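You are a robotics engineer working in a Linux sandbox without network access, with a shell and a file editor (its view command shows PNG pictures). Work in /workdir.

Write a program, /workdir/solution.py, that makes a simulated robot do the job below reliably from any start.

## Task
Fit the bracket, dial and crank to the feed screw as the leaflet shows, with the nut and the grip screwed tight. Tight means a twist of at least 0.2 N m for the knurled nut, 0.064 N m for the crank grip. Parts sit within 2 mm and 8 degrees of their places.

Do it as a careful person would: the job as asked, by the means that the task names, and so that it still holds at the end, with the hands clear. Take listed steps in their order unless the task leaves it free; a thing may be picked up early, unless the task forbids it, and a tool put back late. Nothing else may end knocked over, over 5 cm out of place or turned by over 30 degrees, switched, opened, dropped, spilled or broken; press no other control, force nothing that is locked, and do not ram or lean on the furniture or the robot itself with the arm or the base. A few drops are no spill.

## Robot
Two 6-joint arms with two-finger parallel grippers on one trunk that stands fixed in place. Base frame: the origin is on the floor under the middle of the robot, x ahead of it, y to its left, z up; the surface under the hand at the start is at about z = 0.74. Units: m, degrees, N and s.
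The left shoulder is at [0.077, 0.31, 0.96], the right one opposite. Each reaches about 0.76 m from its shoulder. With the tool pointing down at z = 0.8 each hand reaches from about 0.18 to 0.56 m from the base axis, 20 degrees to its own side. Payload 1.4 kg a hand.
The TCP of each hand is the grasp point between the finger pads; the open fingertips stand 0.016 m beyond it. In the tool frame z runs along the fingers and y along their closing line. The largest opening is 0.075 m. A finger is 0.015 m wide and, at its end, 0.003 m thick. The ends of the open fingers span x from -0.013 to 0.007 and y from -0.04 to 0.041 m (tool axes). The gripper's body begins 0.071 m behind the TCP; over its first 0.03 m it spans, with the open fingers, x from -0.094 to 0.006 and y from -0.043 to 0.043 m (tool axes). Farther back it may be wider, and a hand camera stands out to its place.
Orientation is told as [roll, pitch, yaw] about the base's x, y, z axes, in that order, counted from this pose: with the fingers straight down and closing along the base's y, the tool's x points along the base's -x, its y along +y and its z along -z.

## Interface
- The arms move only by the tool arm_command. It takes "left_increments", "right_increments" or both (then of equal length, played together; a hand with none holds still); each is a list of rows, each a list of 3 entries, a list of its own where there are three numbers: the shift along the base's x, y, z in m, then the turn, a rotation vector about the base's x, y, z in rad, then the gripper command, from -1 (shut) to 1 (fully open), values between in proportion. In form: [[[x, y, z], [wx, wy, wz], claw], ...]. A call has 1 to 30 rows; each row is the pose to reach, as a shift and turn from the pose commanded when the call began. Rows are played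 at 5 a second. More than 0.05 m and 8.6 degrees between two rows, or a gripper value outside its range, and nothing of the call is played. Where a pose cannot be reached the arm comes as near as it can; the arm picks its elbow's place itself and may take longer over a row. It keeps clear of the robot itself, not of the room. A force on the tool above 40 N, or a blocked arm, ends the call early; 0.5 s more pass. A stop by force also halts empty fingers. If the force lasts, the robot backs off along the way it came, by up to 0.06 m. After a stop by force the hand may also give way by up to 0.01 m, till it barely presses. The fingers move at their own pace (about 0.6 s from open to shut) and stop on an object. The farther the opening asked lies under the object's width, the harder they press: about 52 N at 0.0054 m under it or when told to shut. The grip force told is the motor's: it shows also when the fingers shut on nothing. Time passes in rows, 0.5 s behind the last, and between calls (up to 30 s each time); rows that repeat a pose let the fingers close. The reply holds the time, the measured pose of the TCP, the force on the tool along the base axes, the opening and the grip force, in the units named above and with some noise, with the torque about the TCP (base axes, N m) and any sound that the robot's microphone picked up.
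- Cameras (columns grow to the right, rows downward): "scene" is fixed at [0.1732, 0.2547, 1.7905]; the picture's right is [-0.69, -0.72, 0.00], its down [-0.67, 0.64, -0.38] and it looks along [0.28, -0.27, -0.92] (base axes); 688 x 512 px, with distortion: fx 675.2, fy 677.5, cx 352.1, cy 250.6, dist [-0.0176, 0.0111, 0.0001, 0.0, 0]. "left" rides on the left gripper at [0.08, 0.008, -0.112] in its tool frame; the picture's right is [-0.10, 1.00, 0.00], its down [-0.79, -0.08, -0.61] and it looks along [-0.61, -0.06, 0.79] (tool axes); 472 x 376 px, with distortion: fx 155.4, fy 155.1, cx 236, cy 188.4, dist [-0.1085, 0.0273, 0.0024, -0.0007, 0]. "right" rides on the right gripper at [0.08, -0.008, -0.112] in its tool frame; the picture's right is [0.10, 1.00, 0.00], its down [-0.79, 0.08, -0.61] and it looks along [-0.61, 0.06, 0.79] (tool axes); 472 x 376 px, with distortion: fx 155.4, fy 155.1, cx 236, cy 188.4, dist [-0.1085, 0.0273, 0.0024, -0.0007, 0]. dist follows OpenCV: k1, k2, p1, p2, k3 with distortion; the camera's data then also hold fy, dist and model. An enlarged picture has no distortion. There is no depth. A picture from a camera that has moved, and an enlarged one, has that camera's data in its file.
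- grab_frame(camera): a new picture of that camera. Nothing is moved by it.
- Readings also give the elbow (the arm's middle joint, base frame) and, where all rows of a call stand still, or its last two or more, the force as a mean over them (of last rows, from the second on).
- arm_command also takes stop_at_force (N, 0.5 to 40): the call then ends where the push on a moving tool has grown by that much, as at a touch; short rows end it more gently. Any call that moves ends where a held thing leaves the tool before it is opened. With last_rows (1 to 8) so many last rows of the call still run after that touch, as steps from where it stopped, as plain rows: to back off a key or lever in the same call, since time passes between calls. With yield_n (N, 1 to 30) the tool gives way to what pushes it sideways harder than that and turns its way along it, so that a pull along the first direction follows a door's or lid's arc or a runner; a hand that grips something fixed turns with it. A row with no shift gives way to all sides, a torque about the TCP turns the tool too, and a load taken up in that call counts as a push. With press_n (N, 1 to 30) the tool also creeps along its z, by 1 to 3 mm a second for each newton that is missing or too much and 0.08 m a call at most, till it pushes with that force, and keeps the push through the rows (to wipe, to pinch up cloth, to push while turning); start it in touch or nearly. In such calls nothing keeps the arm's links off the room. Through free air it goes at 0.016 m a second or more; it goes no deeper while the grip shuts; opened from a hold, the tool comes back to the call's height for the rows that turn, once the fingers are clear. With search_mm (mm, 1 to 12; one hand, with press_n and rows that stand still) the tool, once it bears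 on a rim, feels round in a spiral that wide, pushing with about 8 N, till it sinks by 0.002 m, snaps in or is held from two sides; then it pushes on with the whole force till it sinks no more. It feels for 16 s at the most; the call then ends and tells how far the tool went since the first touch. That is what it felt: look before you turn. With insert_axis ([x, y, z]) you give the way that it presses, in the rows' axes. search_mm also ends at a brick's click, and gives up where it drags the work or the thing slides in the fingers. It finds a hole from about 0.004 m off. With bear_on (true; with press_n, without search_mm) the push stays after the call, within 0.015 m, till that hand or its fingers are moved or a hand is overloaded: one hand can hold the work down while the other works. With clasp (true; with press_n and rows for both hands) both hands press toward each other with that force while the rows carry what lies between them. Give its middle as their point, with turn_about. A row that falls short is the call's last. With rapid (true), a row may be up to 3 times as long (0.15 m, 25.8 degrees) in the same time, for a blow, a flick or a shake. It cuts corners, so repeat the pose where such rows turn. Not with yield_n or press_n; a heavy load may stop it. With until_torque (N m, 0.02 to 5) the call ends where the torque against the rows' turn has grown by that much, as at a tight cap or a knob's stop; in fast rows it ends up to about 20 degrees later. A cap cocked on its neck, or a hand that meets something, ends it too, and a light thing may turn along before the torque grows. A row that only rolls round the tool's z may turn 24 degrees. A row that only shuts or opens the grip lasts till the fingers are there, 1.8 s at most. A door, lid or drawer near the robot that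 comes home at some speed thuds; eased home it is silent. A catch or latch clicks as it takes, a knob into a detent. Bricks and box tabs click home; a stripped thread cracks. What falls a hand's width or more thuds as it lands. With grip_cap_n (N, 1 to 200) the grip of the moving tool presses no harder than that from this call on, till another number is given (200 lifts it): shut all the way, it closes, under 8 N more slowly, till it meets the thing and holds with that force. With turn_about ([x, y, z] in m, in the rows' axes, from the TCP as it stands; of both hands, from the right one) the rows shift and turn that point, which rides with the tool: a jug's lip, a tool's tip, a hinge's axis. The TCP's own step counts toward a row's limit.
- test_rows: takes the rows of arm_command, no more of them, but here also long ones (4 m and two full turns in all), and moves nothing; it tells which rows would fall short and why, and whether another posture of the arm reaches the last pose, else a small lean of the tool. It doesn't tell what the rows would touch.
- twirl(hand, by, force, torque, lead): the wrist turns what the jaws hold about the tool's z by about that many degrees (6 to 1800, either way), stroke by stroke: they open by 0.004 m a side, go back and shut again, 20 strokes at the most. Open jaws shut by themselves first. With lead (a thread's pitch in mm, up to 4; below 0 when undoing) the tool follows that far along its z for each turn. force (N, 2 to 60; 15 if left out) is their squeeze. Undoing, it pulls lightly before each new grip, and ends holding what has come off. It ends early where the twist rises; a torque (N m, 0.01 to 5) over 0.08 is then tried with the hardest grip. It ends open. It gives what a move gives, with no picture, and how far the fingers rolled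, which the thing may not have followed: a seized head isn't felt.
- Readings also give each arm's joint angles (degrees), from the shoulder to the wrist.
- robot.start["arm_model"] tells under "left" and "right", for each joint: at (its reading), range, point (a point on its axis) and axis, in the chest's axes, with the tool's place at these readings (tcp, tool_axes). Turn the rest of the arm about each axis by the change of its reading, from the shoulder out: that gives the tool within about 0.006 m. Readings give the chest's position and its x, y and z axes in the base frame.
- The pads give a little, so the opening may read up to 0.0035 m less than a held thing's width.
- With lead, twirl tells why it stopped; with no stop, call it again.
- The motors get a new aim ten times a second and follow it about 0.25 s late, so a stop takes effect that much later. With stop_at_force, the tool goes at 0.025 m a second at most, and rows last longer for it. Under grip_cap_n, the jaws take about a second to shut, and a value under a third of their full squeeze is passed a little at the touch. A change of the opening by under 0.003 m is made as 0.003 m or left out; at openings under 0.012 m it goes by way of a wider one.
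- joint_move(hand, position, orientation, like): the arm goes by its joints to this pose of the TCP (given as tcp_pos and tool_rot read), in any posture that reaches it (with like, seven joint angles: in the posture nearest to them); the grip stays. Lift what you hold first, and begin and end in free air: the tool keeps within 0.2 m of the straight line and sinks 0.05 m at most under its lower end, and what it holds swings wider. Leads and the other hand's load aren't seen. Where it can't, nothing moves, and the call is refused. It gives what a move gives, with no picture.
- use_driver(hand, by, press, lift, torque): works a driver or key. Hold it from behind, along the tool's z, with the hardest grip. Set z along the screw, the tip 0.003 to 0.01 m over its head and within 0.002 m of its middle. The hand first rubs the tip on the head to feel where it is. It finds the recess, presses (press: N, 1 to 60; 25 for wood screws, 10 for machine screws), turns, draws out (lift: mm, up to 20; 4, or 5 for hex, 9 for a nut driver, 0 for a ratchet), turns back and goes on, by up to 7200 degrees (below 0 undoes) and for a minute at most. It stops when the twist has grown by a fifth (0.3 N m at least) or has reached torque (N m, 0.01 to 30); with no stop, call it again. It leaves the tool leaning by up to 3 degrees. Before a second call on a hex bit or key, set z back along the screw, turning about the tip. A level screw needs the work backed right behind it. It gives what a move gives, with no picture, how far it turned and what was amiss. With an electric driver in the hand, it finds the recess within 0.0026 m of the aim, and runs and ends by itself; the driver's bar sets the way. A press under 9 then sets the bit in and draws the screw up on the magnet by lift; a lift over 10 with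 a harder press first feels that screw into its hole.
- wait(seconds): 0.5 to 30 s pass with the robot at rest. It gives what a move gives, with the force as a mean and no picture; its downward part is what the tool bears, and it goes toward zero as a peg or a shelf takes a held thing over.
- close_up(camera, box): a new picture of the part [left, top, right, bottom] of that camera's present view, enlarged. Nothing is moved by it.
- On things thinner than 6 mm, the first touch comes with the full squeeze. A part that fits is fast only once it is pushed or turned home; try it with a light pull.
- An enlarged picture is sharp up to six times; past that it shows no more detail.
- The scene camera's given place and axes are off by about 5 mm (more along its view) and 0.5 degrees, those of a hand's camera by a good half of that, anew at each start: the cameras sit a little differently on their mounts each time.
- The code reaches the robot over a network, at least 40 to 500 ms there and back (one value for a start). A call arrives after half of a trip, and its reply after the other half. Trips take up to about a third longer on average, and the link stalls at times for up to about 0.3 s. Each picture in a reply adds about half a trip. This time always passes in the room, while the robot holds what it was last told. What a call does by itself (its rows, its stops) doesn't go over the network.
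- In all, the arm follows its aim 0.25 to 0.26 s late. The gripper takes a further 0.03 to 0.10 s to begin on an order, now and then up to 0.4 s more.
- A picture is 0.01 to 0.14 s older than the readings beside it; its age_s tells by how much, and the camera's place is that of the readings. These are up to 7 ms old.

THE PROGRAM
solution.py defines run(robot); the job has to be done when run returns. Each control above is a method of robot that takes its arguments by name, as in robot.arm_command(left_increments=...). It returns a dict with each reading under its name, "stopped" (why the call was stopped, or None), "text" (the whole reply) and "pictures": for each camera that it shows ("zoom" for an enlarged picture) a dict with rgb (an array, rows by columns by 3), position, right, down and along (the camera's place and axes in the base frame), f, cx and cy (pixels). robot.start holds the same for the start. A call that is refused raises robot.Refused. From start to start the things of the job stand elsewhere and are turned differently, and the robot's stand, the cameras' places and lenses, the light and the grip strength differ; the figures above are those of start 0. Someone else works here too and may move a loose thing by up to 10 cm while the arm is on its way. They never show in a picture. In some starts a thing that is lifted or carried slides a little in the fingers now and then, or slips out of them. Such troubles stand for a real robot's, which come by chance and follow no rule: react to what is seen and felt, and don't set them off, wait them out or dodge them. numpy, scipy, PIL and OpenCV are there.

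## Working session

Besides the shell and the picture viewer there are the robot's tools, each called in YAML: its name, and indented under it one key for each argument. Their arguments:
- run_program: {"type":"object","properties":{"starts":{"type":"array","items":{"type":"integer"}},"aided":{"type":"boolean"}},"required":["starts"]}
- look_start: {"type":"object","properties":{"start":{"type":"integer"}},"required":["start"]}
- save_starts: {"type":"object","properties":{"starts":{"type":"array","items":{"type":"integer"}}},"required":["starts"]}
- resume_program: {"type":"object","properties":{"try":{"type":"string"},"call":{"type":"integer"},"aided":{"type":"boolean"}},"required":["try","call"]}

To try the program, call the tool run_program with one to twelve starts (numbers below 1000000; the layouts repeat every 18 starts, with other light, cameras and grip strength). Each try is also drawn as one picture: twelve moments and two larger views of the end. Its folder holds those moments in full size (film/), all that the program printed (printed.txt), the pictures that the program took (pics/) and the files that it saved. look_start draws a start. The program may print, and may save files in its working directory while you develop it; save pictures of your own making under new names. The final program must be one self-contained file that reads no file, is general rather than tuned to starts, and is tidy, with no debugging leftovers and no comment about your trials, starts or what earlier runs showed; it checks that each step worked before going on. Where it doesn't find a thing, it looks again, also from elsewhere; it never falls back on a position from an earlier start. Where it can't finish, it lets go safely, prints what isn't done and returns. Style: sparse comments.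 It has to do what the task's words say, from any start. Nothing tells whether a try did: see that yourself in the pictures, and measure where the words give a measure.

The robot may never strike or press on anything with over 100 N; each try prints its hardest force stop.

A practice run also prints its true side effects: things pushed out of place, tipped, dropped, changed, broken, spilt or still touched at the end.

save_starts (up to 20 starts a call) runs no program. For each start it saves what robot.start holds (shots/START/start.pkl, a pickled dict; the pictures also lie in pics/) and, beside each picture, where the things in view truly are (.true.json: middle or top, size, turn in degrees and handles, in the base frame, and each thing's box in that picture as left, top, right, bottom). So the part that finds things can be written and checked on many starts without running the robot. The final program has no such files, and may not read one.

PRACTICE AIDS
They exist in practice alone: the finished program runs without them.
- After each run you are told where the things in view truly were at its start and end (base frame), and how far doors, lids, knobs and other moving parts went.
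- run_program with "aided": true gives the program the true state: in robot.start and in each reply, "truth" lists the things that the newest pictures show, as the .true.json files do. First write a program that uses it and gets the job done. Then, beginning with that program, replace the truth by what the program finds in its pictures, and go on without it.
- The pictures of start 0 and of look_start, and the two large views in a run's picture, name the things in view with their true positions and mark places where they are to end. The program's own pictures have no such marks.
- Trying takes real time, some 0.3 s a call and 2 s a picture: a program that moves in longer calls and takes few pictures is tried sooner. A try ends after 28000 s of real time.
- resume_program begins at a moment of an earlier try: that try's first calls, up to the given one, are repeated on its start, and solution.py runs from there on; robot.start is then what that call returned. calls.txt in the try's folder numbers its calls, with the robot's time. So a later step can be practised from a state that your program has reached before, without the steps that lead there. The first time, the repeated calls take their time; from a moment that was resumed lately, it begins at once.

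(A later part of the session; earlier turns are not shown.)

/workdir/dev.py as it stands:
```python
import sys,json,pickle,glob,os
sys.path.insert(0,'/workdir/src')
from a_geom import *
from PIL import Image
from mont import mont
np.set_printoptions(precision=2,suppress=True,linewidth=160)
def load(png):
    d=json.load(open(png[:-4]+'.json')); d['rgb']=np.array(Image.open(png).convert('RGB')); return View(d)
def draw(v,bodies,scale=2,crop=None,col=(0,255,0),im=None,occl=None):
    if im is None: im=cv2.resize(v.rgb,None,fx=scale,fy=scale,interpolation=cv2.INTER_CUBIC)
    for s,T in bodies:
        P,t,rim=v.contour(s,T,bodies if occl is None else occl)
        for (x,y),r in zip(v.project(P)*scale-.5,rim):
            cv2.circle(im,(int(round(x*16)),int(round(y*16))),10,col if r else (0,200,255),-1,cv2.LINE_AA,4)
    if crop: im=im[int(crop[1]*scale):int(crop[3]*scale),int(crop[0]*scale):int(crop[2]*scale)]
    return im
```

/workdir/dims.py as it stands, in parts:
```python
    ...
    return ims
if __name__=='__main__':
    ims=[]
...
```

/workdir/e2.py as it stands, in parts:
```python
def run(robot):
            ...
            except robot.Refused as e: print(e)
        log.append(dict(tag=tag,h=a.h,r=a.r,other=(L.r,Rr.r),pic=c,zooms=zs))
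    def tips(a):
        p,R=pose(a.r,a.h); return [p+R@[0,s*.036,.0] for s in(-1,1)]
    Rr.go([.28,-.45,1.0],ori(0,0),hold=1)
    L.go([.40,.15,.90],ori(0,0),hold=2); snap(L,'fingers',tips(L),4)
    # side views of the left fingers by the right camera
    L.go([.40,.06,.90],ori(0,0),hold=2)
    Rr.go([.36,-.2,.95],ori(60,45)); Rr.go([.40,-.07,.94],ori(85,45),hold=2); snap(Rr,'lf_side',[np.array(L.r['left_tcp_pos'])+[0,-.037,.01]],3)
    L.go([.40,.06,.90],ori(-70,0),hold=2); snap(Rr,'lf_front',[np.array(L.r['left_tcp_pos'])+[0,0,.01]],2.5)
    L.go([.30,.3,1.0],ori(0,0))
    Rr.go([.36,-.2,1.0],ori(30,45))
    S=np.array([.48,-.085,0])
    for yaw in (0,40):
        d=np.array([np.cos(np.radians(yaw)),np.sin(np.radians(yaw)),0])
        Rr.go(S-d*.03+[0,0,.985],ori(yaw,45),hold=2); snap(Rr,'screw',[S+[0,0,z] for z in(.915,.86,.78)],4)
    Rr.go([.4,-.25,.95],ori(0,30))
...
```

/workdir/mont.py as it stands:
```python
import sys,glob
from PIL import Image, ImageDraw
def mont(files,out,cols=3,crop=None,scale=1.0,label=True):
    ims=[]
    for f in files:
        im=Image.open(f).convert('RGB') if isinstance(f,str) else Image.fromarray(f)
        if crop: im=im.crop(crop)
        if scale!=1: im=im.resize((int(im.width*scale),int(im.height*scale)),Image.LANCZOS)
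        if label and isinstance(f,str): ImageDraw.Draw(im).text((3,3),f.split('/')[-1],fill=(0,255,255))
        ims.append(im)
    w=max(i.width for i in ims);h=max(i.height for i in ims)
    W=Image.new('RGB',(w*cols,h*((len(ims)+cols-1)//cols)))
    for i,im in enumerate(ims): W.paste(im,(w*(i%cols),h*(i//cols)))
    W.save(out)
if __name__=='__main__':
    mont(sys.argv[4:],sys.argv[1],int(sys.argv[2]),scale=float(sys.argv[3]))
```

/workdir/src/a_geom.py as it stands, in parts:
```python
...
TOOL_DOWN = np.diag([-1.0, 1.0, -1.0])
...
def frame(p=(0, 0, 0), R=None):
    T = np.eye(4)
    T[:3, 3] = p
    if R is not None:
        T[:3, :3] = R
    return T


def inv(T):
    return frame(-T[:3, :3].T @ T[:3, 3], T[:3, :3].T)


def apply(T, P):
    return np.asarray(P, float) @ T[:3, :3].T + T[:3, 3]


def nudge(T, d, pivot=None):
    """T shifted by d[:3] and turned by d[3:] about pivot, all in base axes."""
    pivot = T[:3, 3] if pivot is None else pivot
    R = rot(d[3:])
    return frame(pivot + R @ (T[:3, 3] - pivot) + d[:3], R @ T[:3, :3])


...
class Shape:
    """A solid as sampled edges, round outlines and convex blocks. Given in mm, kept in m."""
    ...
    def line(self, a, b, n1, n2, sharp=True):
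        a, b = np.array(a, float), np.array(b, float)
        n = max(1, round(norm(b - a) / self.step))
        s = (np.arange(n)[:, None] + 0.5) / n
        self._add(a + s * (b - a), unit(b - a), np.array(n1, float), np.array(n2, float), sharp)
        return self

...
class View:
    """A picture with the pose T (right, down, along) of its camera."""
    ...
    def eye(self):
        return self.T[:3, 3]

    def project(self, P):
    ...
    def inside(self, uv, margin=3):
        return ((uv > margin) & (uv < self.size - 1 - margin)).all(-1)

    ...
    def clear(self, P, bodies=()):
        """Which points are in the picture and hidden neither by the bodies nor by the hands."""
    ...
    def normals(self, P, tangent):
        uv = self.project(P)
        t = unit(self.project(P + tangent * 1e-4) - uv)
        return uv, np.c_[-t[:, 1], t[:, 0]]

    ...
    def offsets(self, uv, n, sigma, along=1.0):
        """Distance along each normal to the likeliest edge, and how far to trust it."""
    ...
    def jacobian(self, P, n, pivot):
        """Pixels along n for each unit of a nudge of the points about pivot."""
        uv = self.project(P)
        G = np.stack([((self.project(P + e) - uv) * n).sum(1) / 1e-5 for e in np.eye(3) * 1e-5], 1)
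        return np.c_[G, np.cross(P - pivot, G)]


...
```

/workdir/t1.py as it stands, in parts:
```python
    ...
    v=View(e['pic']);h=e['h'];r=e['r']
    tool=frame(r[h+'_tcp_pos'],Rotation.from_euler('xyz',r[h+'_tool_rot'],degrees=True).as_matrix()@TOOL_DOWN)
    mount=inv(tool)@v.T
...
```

View /workdir/pics/a.png

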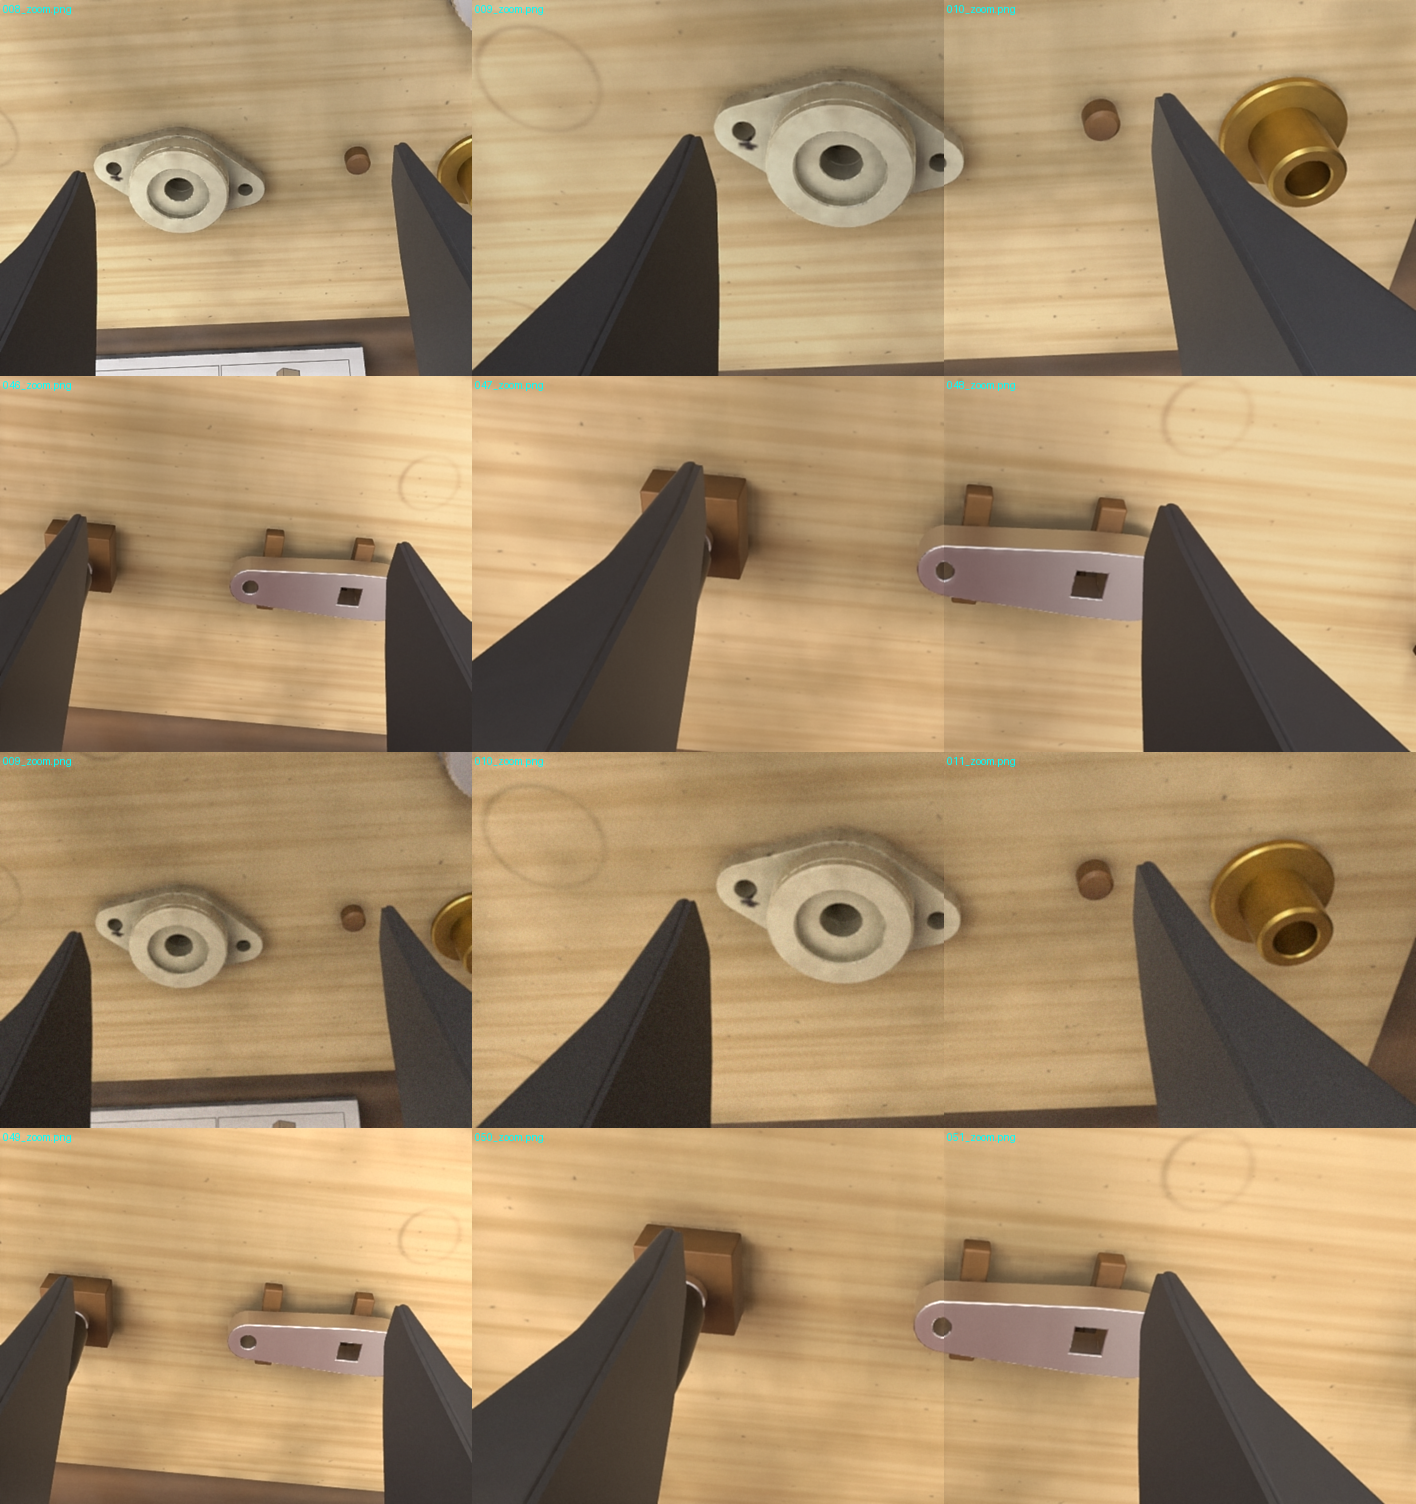

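```bash
cd /workdir; cat > fing.py <<'E'
from dev import *
def tool_of(r,h): return frame(r[h+'_tcp_pos'],Rotation.from_euler('xyz',r[h+'_tool_rot'],degrees=True).as_matrix()@TOOL_DOWN)
if __name__=='__main__':
  import matplotlib; matplotlib.use('Agg'); import matplotlib.pyplot as plt
  fig,ax=plt.subplots(1,2,figsize=(16,9))
  for f in sorted(glob.glob('runs/008*/log.pkl')):
    for e in pickle.load(open(f,'rb')):
        if e['tag']!='fingers': continue
        h=e['h'];tool=tool_of(e['r'],h);m=inv(tool)@View(e['pic']).T
        print(h,m[:3,3]*1e3,m[:3,:3].ravel().round(3),e['r'][h+'_grip_width'])
        for z,sg in zip(e['zooms'][1:],(-1,1)):
            v=View(z);v.T=m
            g=v.img[...,0];mask=(g<100)&(g-v.img[...,2]<28)
            n,l,st,_=cv2.connectedComponentsWithStats(mask.astype(np.uint8));k=1+st[1:,4].argmax()
            c=max(cv2.findContours((l==k).astype(np.uint8),0,1)[0],key=len)[:,0]+.5
            c=c[v.inside(c)];tip=c[c[:,1].argmin()]
            d=np.c_[(c-v.c)/v.f,np.ones(len(c))]@m[:3,:3].T
            P=v.eye+d*((.007-v.eye[0])/d[:,0])[:,None]
            Q=v.eye+d*((sg*.0375-v.eye[1])/d[:,1])[:,None]
            o=P[:,1]*sg>P[c[:,1].argmin(),1]*sg
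            ax[0].plot(P[o,1]*sg*1e3,P[o,2]*1e3,'.',ms=1,color='r' if sg>0 else 'b');ax[1].plot(Q[~o,0]*1e3,Q[~o,2]*1e3,'.',ms=1,color='r' if sg>0 else 'b')
  for a in ax: a.set_aspect(1);a.grid()
  plt.savefig('pics/a.png',dpi=80)
E
python3 fing.py
```

```text
Traceback (most recent call last):
  File "/workdir/fing.py", line 4, in <module>
    import matplotlib; matplotlib.use('Agg'); import matplotlib.pyplot as plt
    ^^^^^^^^^^^^^^^^^
ModuleNotFoundError: No module named 'matplotlib'
```

```bash
cd /workdir; cat > fing.py <<'E'
from dev import *
def tool_of(r,h): return frame(r[h+'_tcp_pos'],Rotation.from_euler('xyz',r[h+'_tool_rot'],degrees=True).as_matrix()@TOOL_DOWN)
if __name__=='__main__':
  OUT={-1:[],1:[]};IN={-1:[],1:[]};TIP={-1:[],1:[]}
  zs=np.array([12,8,4,0,-4,-8,-12,-16,-20]);
  for f in sorted(glob.glob('runs/008*/log.pkl')):
    for e in pickle.load(open(f,'rb')):
        if e['tag']!='fingers': continue
        h=e['h'];tool=tool_of(e['r'],h);m=inv(tool)@View(e['pic']).T
        print(h,m[:3,3]*1e3,(m[:3,:3].ravel()*1000).round(),e['r'][h+'_grip_width'],end=' ')
        for z,sg in zip(e['zooms'][1:],(-1,1)):
            v=View(z);v.T=m
            g=v.img[...,0];mask=(g<115)&(g-v.img[...,2]<35)
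            n,l,st,_=cv2.connectedComponentsWithStats(mask.astype(np.uint8));k=1+st[1:,4].argmax()
            c=max(cv2.findContours((l==k).astype(np.uint8),0,1)[0],key=len)[:,0]+.5
            c=c[v.inside(c)]
            d=np.c_[(c-v.c)/v.f,np.ones(len(c))]@m[:3,:3].T
            P=(v.eye+d*((.0065-v.eye[0])/d[:,0])[:,None])*1e3
            tip=P[P[:,2]>P[:,2].max()-.4].mean(0);TIP[sg].append(tip);print(tip[1:],end=' ')
        print()
  for sg in TIP: print(np.mean(TIP[sg],0),np.std(TIP[sg],0))
E
python3 fing.py
```

```text
left [  80.56    8.26 -112.48] [ -97. -787. -609.  995.  -78.  -58.   -1. -612.  791.] 0.075 [-38.8    8.94] [37.47  8.44] 
right [  80.73   -7.98 -112.09] [  96. -787. -609.  995.   76.   58.    1. -612.  791.] 0.075 [-40.06  16.35] [39.61 15.55] 
left [  80.56    8.45 -112.53] [ -97. -786. -611.  995.  -76.  -59.    0. -614.  790.] 0.075 [-40.46  13.09] [37.58 13.15] 
right [  80.59   -8.17 -111.93] [  98. -786. -610.  995.   78.   60.    0. -613.  790.] 0.075 [-36.76  14.75] [41.51 15.54] 
left [  80.48    8.85 -112.45] [ -98. -786. -610.  995.  -77.  -59.   -1. -613.  790.] 0.075 [-37.48  11.49] [39.98 12.11] 
right [  80.82   -8.17 -112.19] [  98. -786. -610.  995.   78.   60.    1. -613.  790.] 0.075 [-36.42  12.7 ] [39.24 12.43] 
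left [  80.68    8.41 -112.29] [ -96. -787. -609.  995.  -76.  -59.   -0. -612.  791.] 0.0751 [-42.42  12.58] [38.57 13.89] 
right [  80.46   -8.35 -112.13] [  99. -787. -608.  995.   78.   61.   -0. -611.  791.] 0.0751 [-39.85  16.18] [39.3  16.08] 
left [  80.57    8.7  -112.12] [ -97. -787. -610.  995.  -76.  -61.    1. -613.  790.] 0.0749 [-37.96  14.28] [41.23 14.62] 
right [  80.3    -7.98 -111.96] [  97. -787. -609.  995.   77.   59.    1. -612.  791.] 0.0749 [-38.98  17.04] [41.7  17.23] 
left [  80.37    8.31 -112.23] [ -97. -787. -609.  995.  -77.  -58.   -1. -612.  791.] 0.075 [-37.91  10.1 ] [37.05  9.87] 
right [  80.57   -8.11 -112.26] [  98. -787. -610.  995.   77.   60.   -0. -613.  790.] 0.075 [-41.38  11.81] [40.04 11.72] 
[  6.5  -39.04  13.27] [0.   1.77 2.42]
[ 6.5  39.44 13.39] [0.   1.51 2.51]
```

```bash
cd /workdir; cat > fing2.py <<'E'
from dev import *
from fing import tool_of
def fingers(t0,ta,z1,t1,t2,xa,x2,x3,x4,y0,w=75):
    s=Shape(1.0)
    for sg in(1,-1):
        pl=[(7,t2,-28),(7,t1,z1),(7,t0,13.5),(7,ta,14.4),(7,y0,14.4),(5,0,16),(xa,0,16),(x2,0,5),(x3,0,-10),(x4,0,-25)]
        pl=[(x,sg*(w/2+y),z) for x,y,z in pl]
        for a,b in zip(pl[:-1],pl[1:]): s.line(a,b,[0,0,1],[0,0,-1])
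    return s
p=dict(t0=3,ta=2.3,z1=-8,t1=8,t2=19,xa=-6,x2=-15,x3=-29,x4=-45,y0=.3)
D=[]
for f in sorted(glob.glob('runs/008*/log.pkl')):
    for e in pickle.load(open(f,'rb')):
        if e['tag']!='fingers': continue
        h=e['h'];m=inv(tool_of(e['r'],h))@View(e['pic']).T
        vs=[View(z) for z in e['zooms'][1:]]
        for v in vs: v.T=m
        D.append(vs)
keys=list(p);p0=np.array([p[k] for k in keys],float);x=p0.copy();ds=np.zeros((len(D),6))
Ts=[np.eye(4) for _ in D]
for it,sg in enumerate([22,18,15,12,10,8,6,4,3,2,2,1.5,1.5]):
    sh=fingers(*x);alts=[fingers(*(x+1e-3*e)) for e in np.eye(len(x))]
    n_=len(x)+6*len(D);A=[];b=[];W=[]
    for i,vs in enumerate(D):
      for v in vs:
        T=Ts[i];P,t=sh.edges[:,0],sh.edges[:,1];Pw=apply(T,P);ok=v.clear(Pw)
        uv,n=v.normals(Pw,t@T[:3,:3].T);off,tr=v.offsets(uv,n,np.full(len(uv),sg))
        J=np.zeros((len(P),n_))
        for j,a in enumerate(alts):
            P2=a.edges[:,0]
            if len(P2)==len(P): J[:,j]=((v.project(apply(T,P2))-uv)*n).sum(1)/1e-3
        J[:,len(x)+6*i:len(x)+6*i+6]=v.jacobian(Pw,n,v.eye)
        A.append(J[ok]);b.append(off[ok]);W.append((tr/(1+(off/sg)**2)/max(1,sg/2)**2)[ok])
    A,b,W=map(np.concatenate,(A,b,W))
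    pr=np.diag(np.r_[np.ones(len(x))/3.0**2,np.tile([1/.002**2]*3+[1/.004**2]*3,len(D))])
    Hh=(A.T*W)@A+pr;d=np.linalg.solve(Hh,(A.T*W)@b-pr@np.r_[x-p0,ds.ravel()])
    x=x+d[:len(x)];ds+=d[len(x):].reshape(-1,6)
    Ts=[nudge(np.eye(4),ds[i],D[i][0].eye) for i in range(len(D))]
print(dict(zip(keys,x.round(2))),np.sqrt(np.average(b*b,weights=W)))
print(np.c_[ds[:,:3]*1e3,np.degrees(ds[:,3:])],ds.mean(0)*1e3,ds.std(0)*1e3)
print(np.sqrt(np.diag(np.linalg.inv(Hh)))[len(x):len(x)+6]*1e3)
ims=[]
for i in(0,7,10):
    for v in D[i]:
        im=cv2.resize(v.rgb,None,fx=1.5,fy=1.5)
        for u in v.project(apply(Ts[i],sh.edges[:,0]))*1.5-.5: cv2.circle(im,tuple((u*16).astype(int)),12,(0,255,0),-1,16,4)
        ims.append(im)
mont(ims[:4],'pics/a.png',2)
E
python3 fing2.py
```

```text
{'t0': np.float64(2.29), 'ta': np.float64(1.79), 'z1': np.float64(-12.41), 't1': np.float64(6.94), 't2': np.float64(13.45), 'xa': np.float64(-4.77), 'x2': np.float64(-15.19), 'x3': np.float64(-25.29), 'x4': np.float64(-32.07), 'y0': np.float64(1.15)} 0.29115272672833686
[[-1.82 -0.67 -2.94 -0.05 -0.02  0.19]
 [ 1.64 -0.36 -1.16 -0.11 -0.14  0.15]
 [ 0.38 -1.71 -1.27 -0.09 -0.24 -0.04]
 [ 0.64  1.99  0.63  0.06 -0.3  -0.34]
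 [-0.1   2.03 -1.87  0.38 -0.24 -0.02]
 [-1.91  1.51  2.16 -0.05 -0.34 -0.09]
 [ 2.83 -1.21 -5.81  0.38 -0.07 -0.26]
 [ 0.38 -0.15 -0.62  0.08  0.26  0.01]
 [ 0.71  1.77 -1.94  0.11  0.09 -0.12]
 [ 1.69  1.14 -2.06  0.06  0.25 -0.04]
 [-3.29  0.07  0.16  0.23  0.1   0.24]
 [ 3.26 -0.94 -7.91 -0.04 -0.1  -0.02]] [ 0.37  0.29 -1.89  1.42 -1.1  -0.49] [1.86 1.28 2.62 2.83 3.4  2.85]
[0.2  0.3  0.17 1.24 1.79 1.69]
```

View /workdir/pics/a.png

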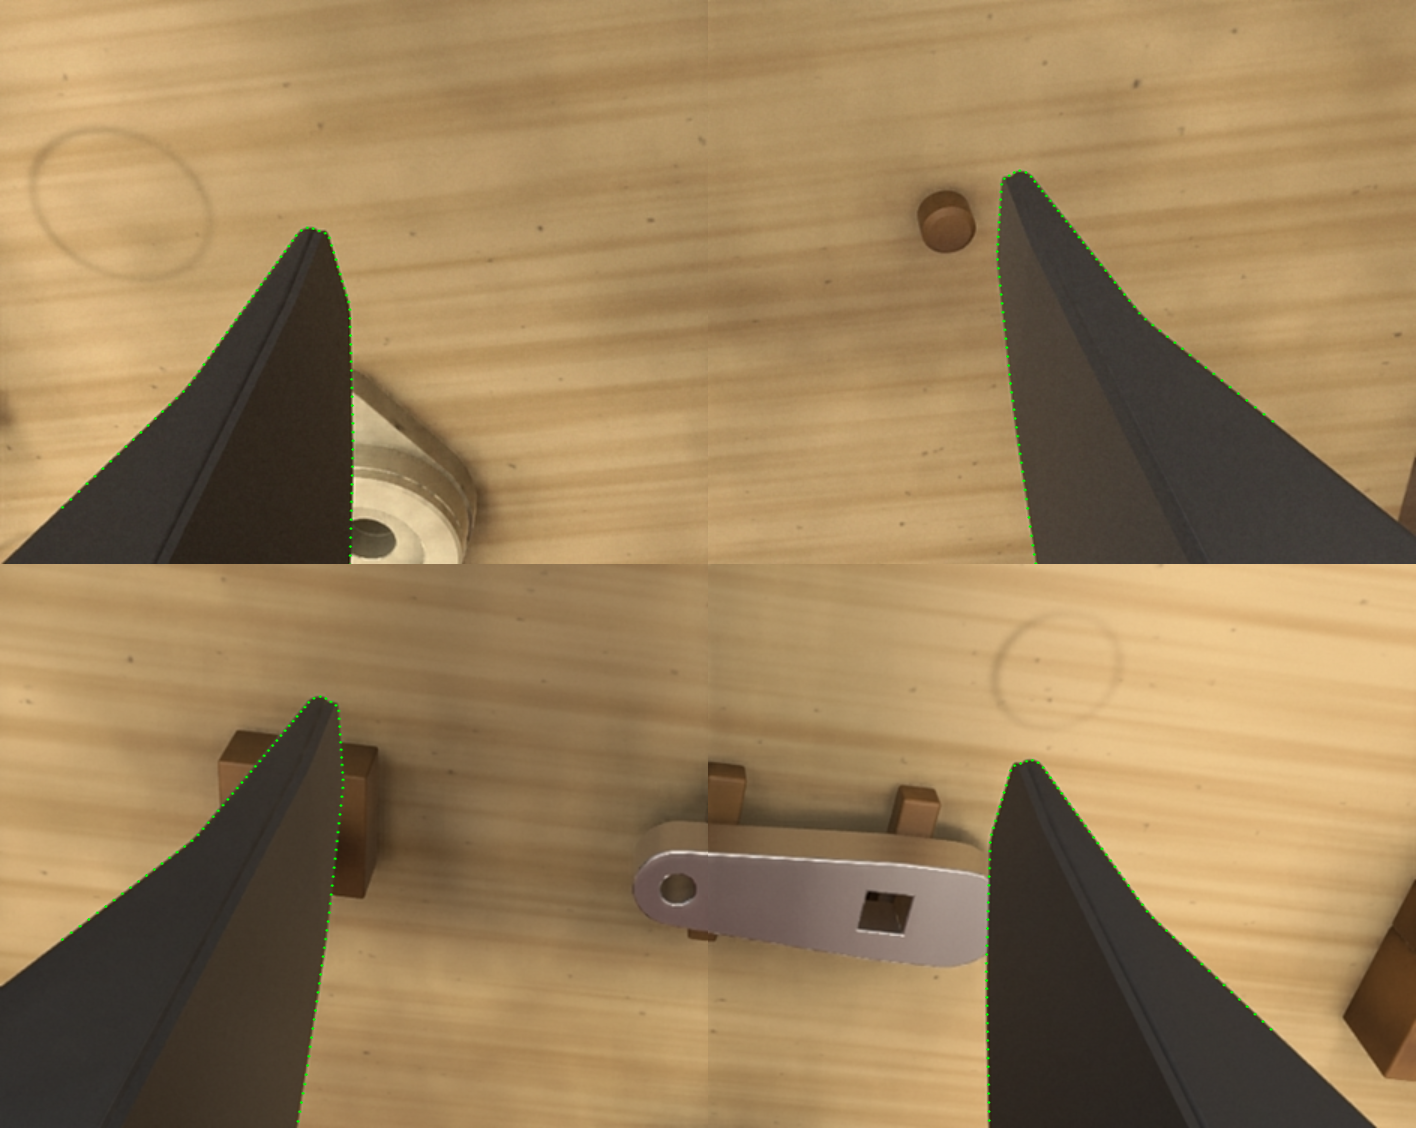

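```bash
cd /workdir && ls && cat src/a_geom.py
```

```text
base.py
dev.py
dims.py
e1.py
e2.py
e3.py
fing.py
fing2.py
kin.py
mont.py
pics
reach.py
runs
shots
show_starts.py
solution.py
src
start0
t1.py
import cv2
import numpy as np
from scipy.spatial import ConvexHull
from scipy.spatial.transform import Rotation

MM = 1e-3
UP = np.array([0.0, 0.0, 1.0])
TOOL_DOWN = np.diag([-1.0, 1.0, -1.0])


def rot(vec):
    return Rotation.from_rotvec(vec).as_matrix()


def rotvec(R):
    return Rotation.from_matrix(R).as_rotvec()


def rot_z(deg):
    return rot(UP * np.radians(deg))


def unit(v):
    return v / np.maximum(np.linalg.norm(v, axis=-1, keepdims=True), 1e-12)


def norm(v):
    return float(np.linalg.norm(v))


def wrap(deg, period=360.0):
    return (deg + period / 2) % period - period / 2


def frame(p=(0, 0, 0), R=None):
    T = np.eye(4)
    T[:3, 3] = p
    if R is not None:
        T[:3, :3] = R
    return T


def inv(T):
    return frame(-T[:3, :3].T @ T[:3, 3], T[:3, :3].T)


def apply(T, P):
    return np.asarray(P, float) @ T[:3, :3].T + T[:3, 3]


def nudge(T, d, pivot=None):
    """T shifted by d[:3] and turned by d[3:] about pivot, all in base axes."""
    pivot = T[:3, 3] if pivot is None else pivot
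    R = rot(d[3:])
    return frame(pivot + R @ (T[:3, 3] - pivot) + d[:3], R @ T[:3, :3])


def gap(A, B):
    """The nudge that takes B to A."""
    return np.r_[A[:3, 3] - B[:3, 3], rotvec(A[:3, :3] @ B[:3, :3].T)]


def yaw_of(T):
    return np.degrees(np.arctan2(T[1, 0] - T[0, 1], T[0, 0] + T[1, 1]))


def tilt_of(T):
    return np.degrees(np.arccos(np.clip(T[2, 2], -1, 1)))


def hand_axes(yaw, pitch):
    """Fingers leaning `pitch` degrees from straight down toward the heading `yaw`."""
    return rot_z(yaw) @ rot([0, -np.radians(pitch), 0]) @ TOOL_DOWN


class Shape:
    """A solid as sampled edges, round outlines and convex blocks. Given in mm, kept in m."""

    def __init__(self, step=1.5):
        self.step = step
        self.edges = np.zeros((0, 4, 3))    # point, tangent and the normals of both faces
        self.sharp = np.zeros(0, bool)
        self.cones = np.zeros((0, 6))       # axis x and y, radius, height, normal's r and z
        self.blocks = []

    def _add(self, P, T, N1, N2, sharp):
        rows = np.stack(np.broadcast_arrays(P * MM, T, N1, N2), 1)
        self.edges = np.concatenate([self.edges, rows])
        self.sharp = np.r_[self.sharp, np.full(len(rows), sharp)]

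    def line(self, a, b, n1, n2, sharp=True):
        a, b = np.array(a, float), np.array(b, float)
        n = max(1, round(norm(b - a) / self.step))
        s = (np.arange(n)[:, None] + 0.5) / n
        self._add(a + s * (b - a), unit(b - a), np.array(n1, float), np.array(n2, float), sharp)
        return self

    def block(self, points):
        points = np.asarray(points, float) * MM
        planes = np.unique(ConvexHull(points).equations.round(7), axis=0)
        mid = (points.max(0) + points.min(0)) / 2
        self.blocks.append((planes, mid, np.linalg.norm(points - mid, axis=1).max()))
        return self

    def lathe(self, profile, at=(0, 0), hidden=(), solid=True):
        """profile: (r, z) going out along the bottom, up the outside and in along the top."""
        prof = np.array(profile, float)
        d = unit(np.diff(prof, axis=0))
        normals = np.c_[d[:, 1], -d[:, 0]]
        for i in range(1, len(prof) - 1):
            r, z = prof[i]
            if i in hidden:
                continue
            n = max(12, round(2 * np.pi * r / self.step))
            a = (np.arange(n) + 0.5) * 2 * np.pi / n
            out = np.c_[np.cos(a), np.sin(a), 0 * a]
            n1, n2 = (out * m[0] + UP * m[1] for m in normals[i - 1:i + 1])
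            self._add(out * r + [*at, z], np.cross(UP, out), n1, n2, normals[i - 1] @ normals[i] < 0.9)
        ring = np.arange(16) * np.pi / 8
        for a, b, m in zip(prof[:-1], prof[1:], normals):
            if m[0] > 0.5:
                n = max(1, round(norm(b - a) / self.step))
                rz = a + (np.arange(n)[:, None] + 0.5) / n * (b - a)
                rows = np.c_[np.tile(at, (n, 1)) * MM, rz * MM, np.tile(m, (n, 1))]
                self.cones = np.concatenate([self.cones, rows])
                if solid and b[1] - a[1] > 1.2:
                    self.block([(at[0] + r * np.cos(t), at[1] + r * np.sin(t), z) for r, z in (a, b) for t in ring])
        return self

    def prism(self, outline, z0, z1, hole=False, foot=True):
        """outline: counter-clockwise. A hole gives its upper rim alone."""
        pts = np.array(outline, float)
        d = unit(np.roll(pts, -1, 0) - pts)
        side = np.c_[d[:, 1], -d[:, 0], np.zeros(len(d))] * (-1 if hole else 1)
        for i, (a, b) in enumerate(zip(pts, np.roll(pts, -1, 0))):
            self.line([*a, z1], [*b, z1], side[i], UP)
            if not hole:
                self.line([*a, z0], [*a, z1], side[i - 1], side[i], side[i - 1] @ side[i] < 0.5)
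                if foot:
                    self.line([*a, z0], [*b, z0], side[i], -UP)
        return self if hole else self.block([(*p, z) for p in pts for z in (z0, z1)])

    def box(self, x0, x1, y0, y1, z0, z1, **kw):
        return self.prism([(x0, y0), (x1, y0), (x1, y1), (x0, y1)], z0, z1, **kw)

    def contour(self, eye):
        """Points and tangents of the edges that face the eye, and which of them are outline."""
        P, T, N1, N2 = self.edges.transpose(1, 0, 2)
        f1, f2 = (((eye - P) * N).sum(1) > 0 for N in (N1, N2))
        keep = (f1 != f2) | (f1 & self.sharp)
        P, T, rim = [P[keep]], [T[keep]], [(f1 != f2)[keep]]
        x, y, r, z, nr, nz = self.cones.T
        c = (nr * r + nz * (z - eye[2])) / (nr * np.hypot(eye[0] - x, eye[1] - y) + 1e-9)
        ok = np.abs(c) < 1
        for s in (1, -1):
            a = np.arctan2(eye[1] - y, eye[0] - x) + s * np.arccos(np.clip(c, -1, 1))
            P.append(np.c_[x + r * np.cos(a), y + r * np.sin(a), z][ok])
            T.append(np.c_[-nz * np.cos(a), -nz * np.sin(a), nr][ok])
            rim.append(np.ones(ok.sum(), bool))
        return np.concatenate(P), np.concatenate(T), np.concatenate(rim)

    def hides(self, eye, P, slack=0.25 * MM):
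        """Which points lie behind this solid, seen from the eye."""
        out = np.zeros(len(P), bool)
        ray = P - eye
        way = unit(ray)
        for planes, mid, radius in self.blocks:
            near = np.flatnonzero(~out & (np.linalg.norm(np.cross(way, mid - eye), axis=1) < radius))
            if not len(near):
                continue
            start = planes[:, :3] @ eye + planes[:, 3] + slack
            rate = ray[near] @ planes[:, :3].T
            t = -start / np.where(np.abs(rate) < 1e-12, 1e-12, rate)
            enter = np.where(rate < 0, t, 0).max(1)
            leave = np.where(rate >= 0, t, 1).min(1)
            out[near] = enter < np.minimum(leave, 1)
        return out


class View:
    """A picture with the pose T (right, down, along) of its camera."""

    def __init__(self, pic):
        self.rgb = np.asarray(pic["rgb"])
        self.img = cv2.GaussianBlur(self.rgb.astype(np.float32), (0, 0), 0.8)
        u, _, vt = np.linalg.svd(np.c_[pic["right"], pic["down"], pic["along"]])
        self.read = frame(pic["position"], u @ vt)
        self.T = self.read.copy()
        self.f = np.array([pic["f"], pic.get("fy", pic["f"])])
        self.c = np.array([pic["cx"], pic["cy"]])
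        self.dist = np.array(pic.get("dist", np.zeros(5)), float)
        self.size = np.array(self.rgb.shape[1::-1])
        self.covers = []

    @property
    def eye(self):
        return self.T[:3, 3]

    def project(self, P):
        C = (np.asarray(P, float) - self.eye) @ self.T[:3, :3]
        depth = np.maximum(C[..., 2], 1e-3)
        x, y = C[..., 0] / depth, C[..., 1] / depth
        k1, k2, p1, p2, k3 = self.dist
        r2 = x * x + y * y
        g = 1 + r2 * (k1 + r2 * (k2 + r2 * k3))
        xy = np.stack([x * g + 2 * p1 * x * y + p2 * (r2 + 2 * x * x),
                       y * g + p1 * (r2 + 2 * y * y) + 2 * p2 * x * y], -1)
        return np.clip(xy * self.f + self.c, -1e5, 1e5)

    def inside(self, uv, margin=3):
        return ((uv > margin) & (uv < self.size - 1 - margin)).all(-1)

    def sample(self, uv):
        uv = np.asarray(uv, np.float32) - 0.5
        flat = uv.reshape(-1, 2)
        pad = -len(flat) % 512
        grid = np.r_[flat, np.zeros((pad, 2), np.float32)].reshape(-1, 512, 2)
        got = cv2.remap(self.img, grid, None, cv2.INTER_LINEAR, borderMode=cv2.BORDER_REPLICATE)
        return got.reshape(-1, 3)[:len(flat)].reshape(*uv.shape[:-1], 3)

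    def clear(self, P, bodies=()):
        """Which points are in the picture and hidden neither by the bodies nor by the hands."""
        ok = self.inside(self.project(P))
        for shape, T in [*bodies, *self.covers]:
            back = inv(T)
            idx = np.flatnonzero(ok)
            ok[idx] = ~shape.hides(apply(back, self.eye), apply(back, P[idx]))
        return ok

    def contour(self, shape, T, bodies=()):
        P, tangent, rim = shape.contour(apply(inv(T), self.eye))
        P, tangent = apply(T, P), tangent @ T[:3, :3].T
        ok = self.clear(P, [(shape, T), *(b for b in bodies if b[0] is not shape or b[1] is not T)])
        return P[ok], tangent[ok], rim[ok]

    def normals(self, P, tangent):
        uv = self.project(P)
        t = unit(self.project(P + tangent * 1e-4) - uv)
        return uv, np.c_[-t[:, 1], t[:, 0]]

    def slopes(self, uv, n, reach, along=1.0):
        """Edge strength at whole steps from -reach to reach along the normals."""
        steps = np.arange(-reach - 1, reach + 2)[None, :, None]
        t = np.c_[n[:, 1], -n[:, 0]][:, None] * along
        line = uv[:, None] + steps * n[:, None]
        prof = (self.sample(line - t) + self.sample(line) + self.sample(line + t)) / 3
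        level = np.sqrt((prof[:, 2:] + prof[:, :-2]).mean(2) / 256 + 0.1)
        return np.linalg.norm(prof[:, 2:] - prof[:, :-2], axis=2) / (2 * level)

    def offsets(self, uv, n, sigma, along=1.0):
        """Distance along each normal to the likeliest edge, and how far to trust it."""
        reach = int(np.ceil(2.5 * sigma.max())) + 1
        g = self.slopes(uv, n, reach, along)
        steps = np.arange(-reach + 1, reach)
        a, b, c = g[:, :-2], g[:, 1:-1], g[:, 2:]
        place = steps + 0.5 * (a - c) / np.minimum(a - 2 * b + c, -1e-6)
        worth = np.where((b >= a) & (b > c), b * b / (b * b + 64) * np.exp(-0.5 * (place / sigma[:, None]) ** 2), 0)
        best = worth.argmax(1)
        rows = np.arange(len(uv))
        top = worth[rows, best]
        strength = b[rows, best]
        trust = np.where(top > 0, strength ** 2 / (strength ** 2 + 64), 0) * top / (worth.sum(1) + 1e-9)
        return np.where(top > 0, place[rows, best], 0), trust

    def jacobian(self, P, n, pivot):
        """Pixels along n for each unit of a nudge of the points about pivot."""
        uv = self.project(P)
        G = np.stack([((self.project(P + e) - uv) * n).sum(1) / 1e-5 for e in np.eye(3) * 1e-5], 1)
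        return np.c_[G, np.cross(P - pivot, G)]


def fit(views, bodies, pivot, spread, others=(), rounds=8, search=None, floor=1.0):
    """The rigid move that lays the bodies' edges on those of the pictures.

    spread: how far it may be off (shift in m, turn in rad, or a covariance); search: how far to look.
    Returns the move, its covariance and the share of the contour that found an edge."""
    def cov(s):
        return np.array(s) if np.ndim(s) == 2 else np.diag(np.square(s) + 1e-14)
    stiff, wide = np.linalg.inv(cov(spread)), cov(spread if search is None else search)
    d, H, support = np.zeros(6), stiff, 0.0
    for k in range(rounds):
        move = nudge(np.eye(4), d, pivot)
        placed = [(shape, move @ T) for shape, T in bodies]
        if k % 3 == 0:
            seen = [[np.concatenate(a) for a in zip(*(v.contour(*b, [*placed, *others]) for b in placed))]
                    for v in views]
            since = inv(move)
        shrink = max(0.0, 1 - k / max(rounds - 3, 1)) ** 2
        rows = []
        for v, (P, tangent, _) in zip(views, seen):
            if len(P) < 3:
                continue
            P, tangent = apply(move @ since, P), tangent @ (move @ since)[:3, :3].T
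            uv, n = v.normals(P, tangent)
            J = v.jacobian(P, n, pivot + d[:3])
            sigma = np.minimum(np.sqrt(((J @ wide) * J).sum(1)) * shrink + floor, 25)
            rows.append((J, *v.offsets(uv, n, sigma), sigma))
        if not rows:
            break
        J, off, trust, sigma = (np.concatenate(a) for a in zip(*rows))
        step = np.zeros(6)
        for scale in (1.0, 0.7, 0.5, 0.5):
            w = trust / (1 + ((off - J @ step) / (sigma * scale)) ** 2) ** 2 / sigma ** 2
            H = (J.T * w) @ J + stiff
            step = np.linalg.solve(H, (J.T * w) @ off - stiff @ d)
        support = float(np.mean((np.abs(off - J @ step) < floor) & (trust > 0.15)))
        d = np.r_[d[:3] + step[:3], rotvec(rot(step[3:]) @ rot(d[3:]))]
    return nudge(np.eye(4), d, pivot), np.linalg.inv(H), support
```

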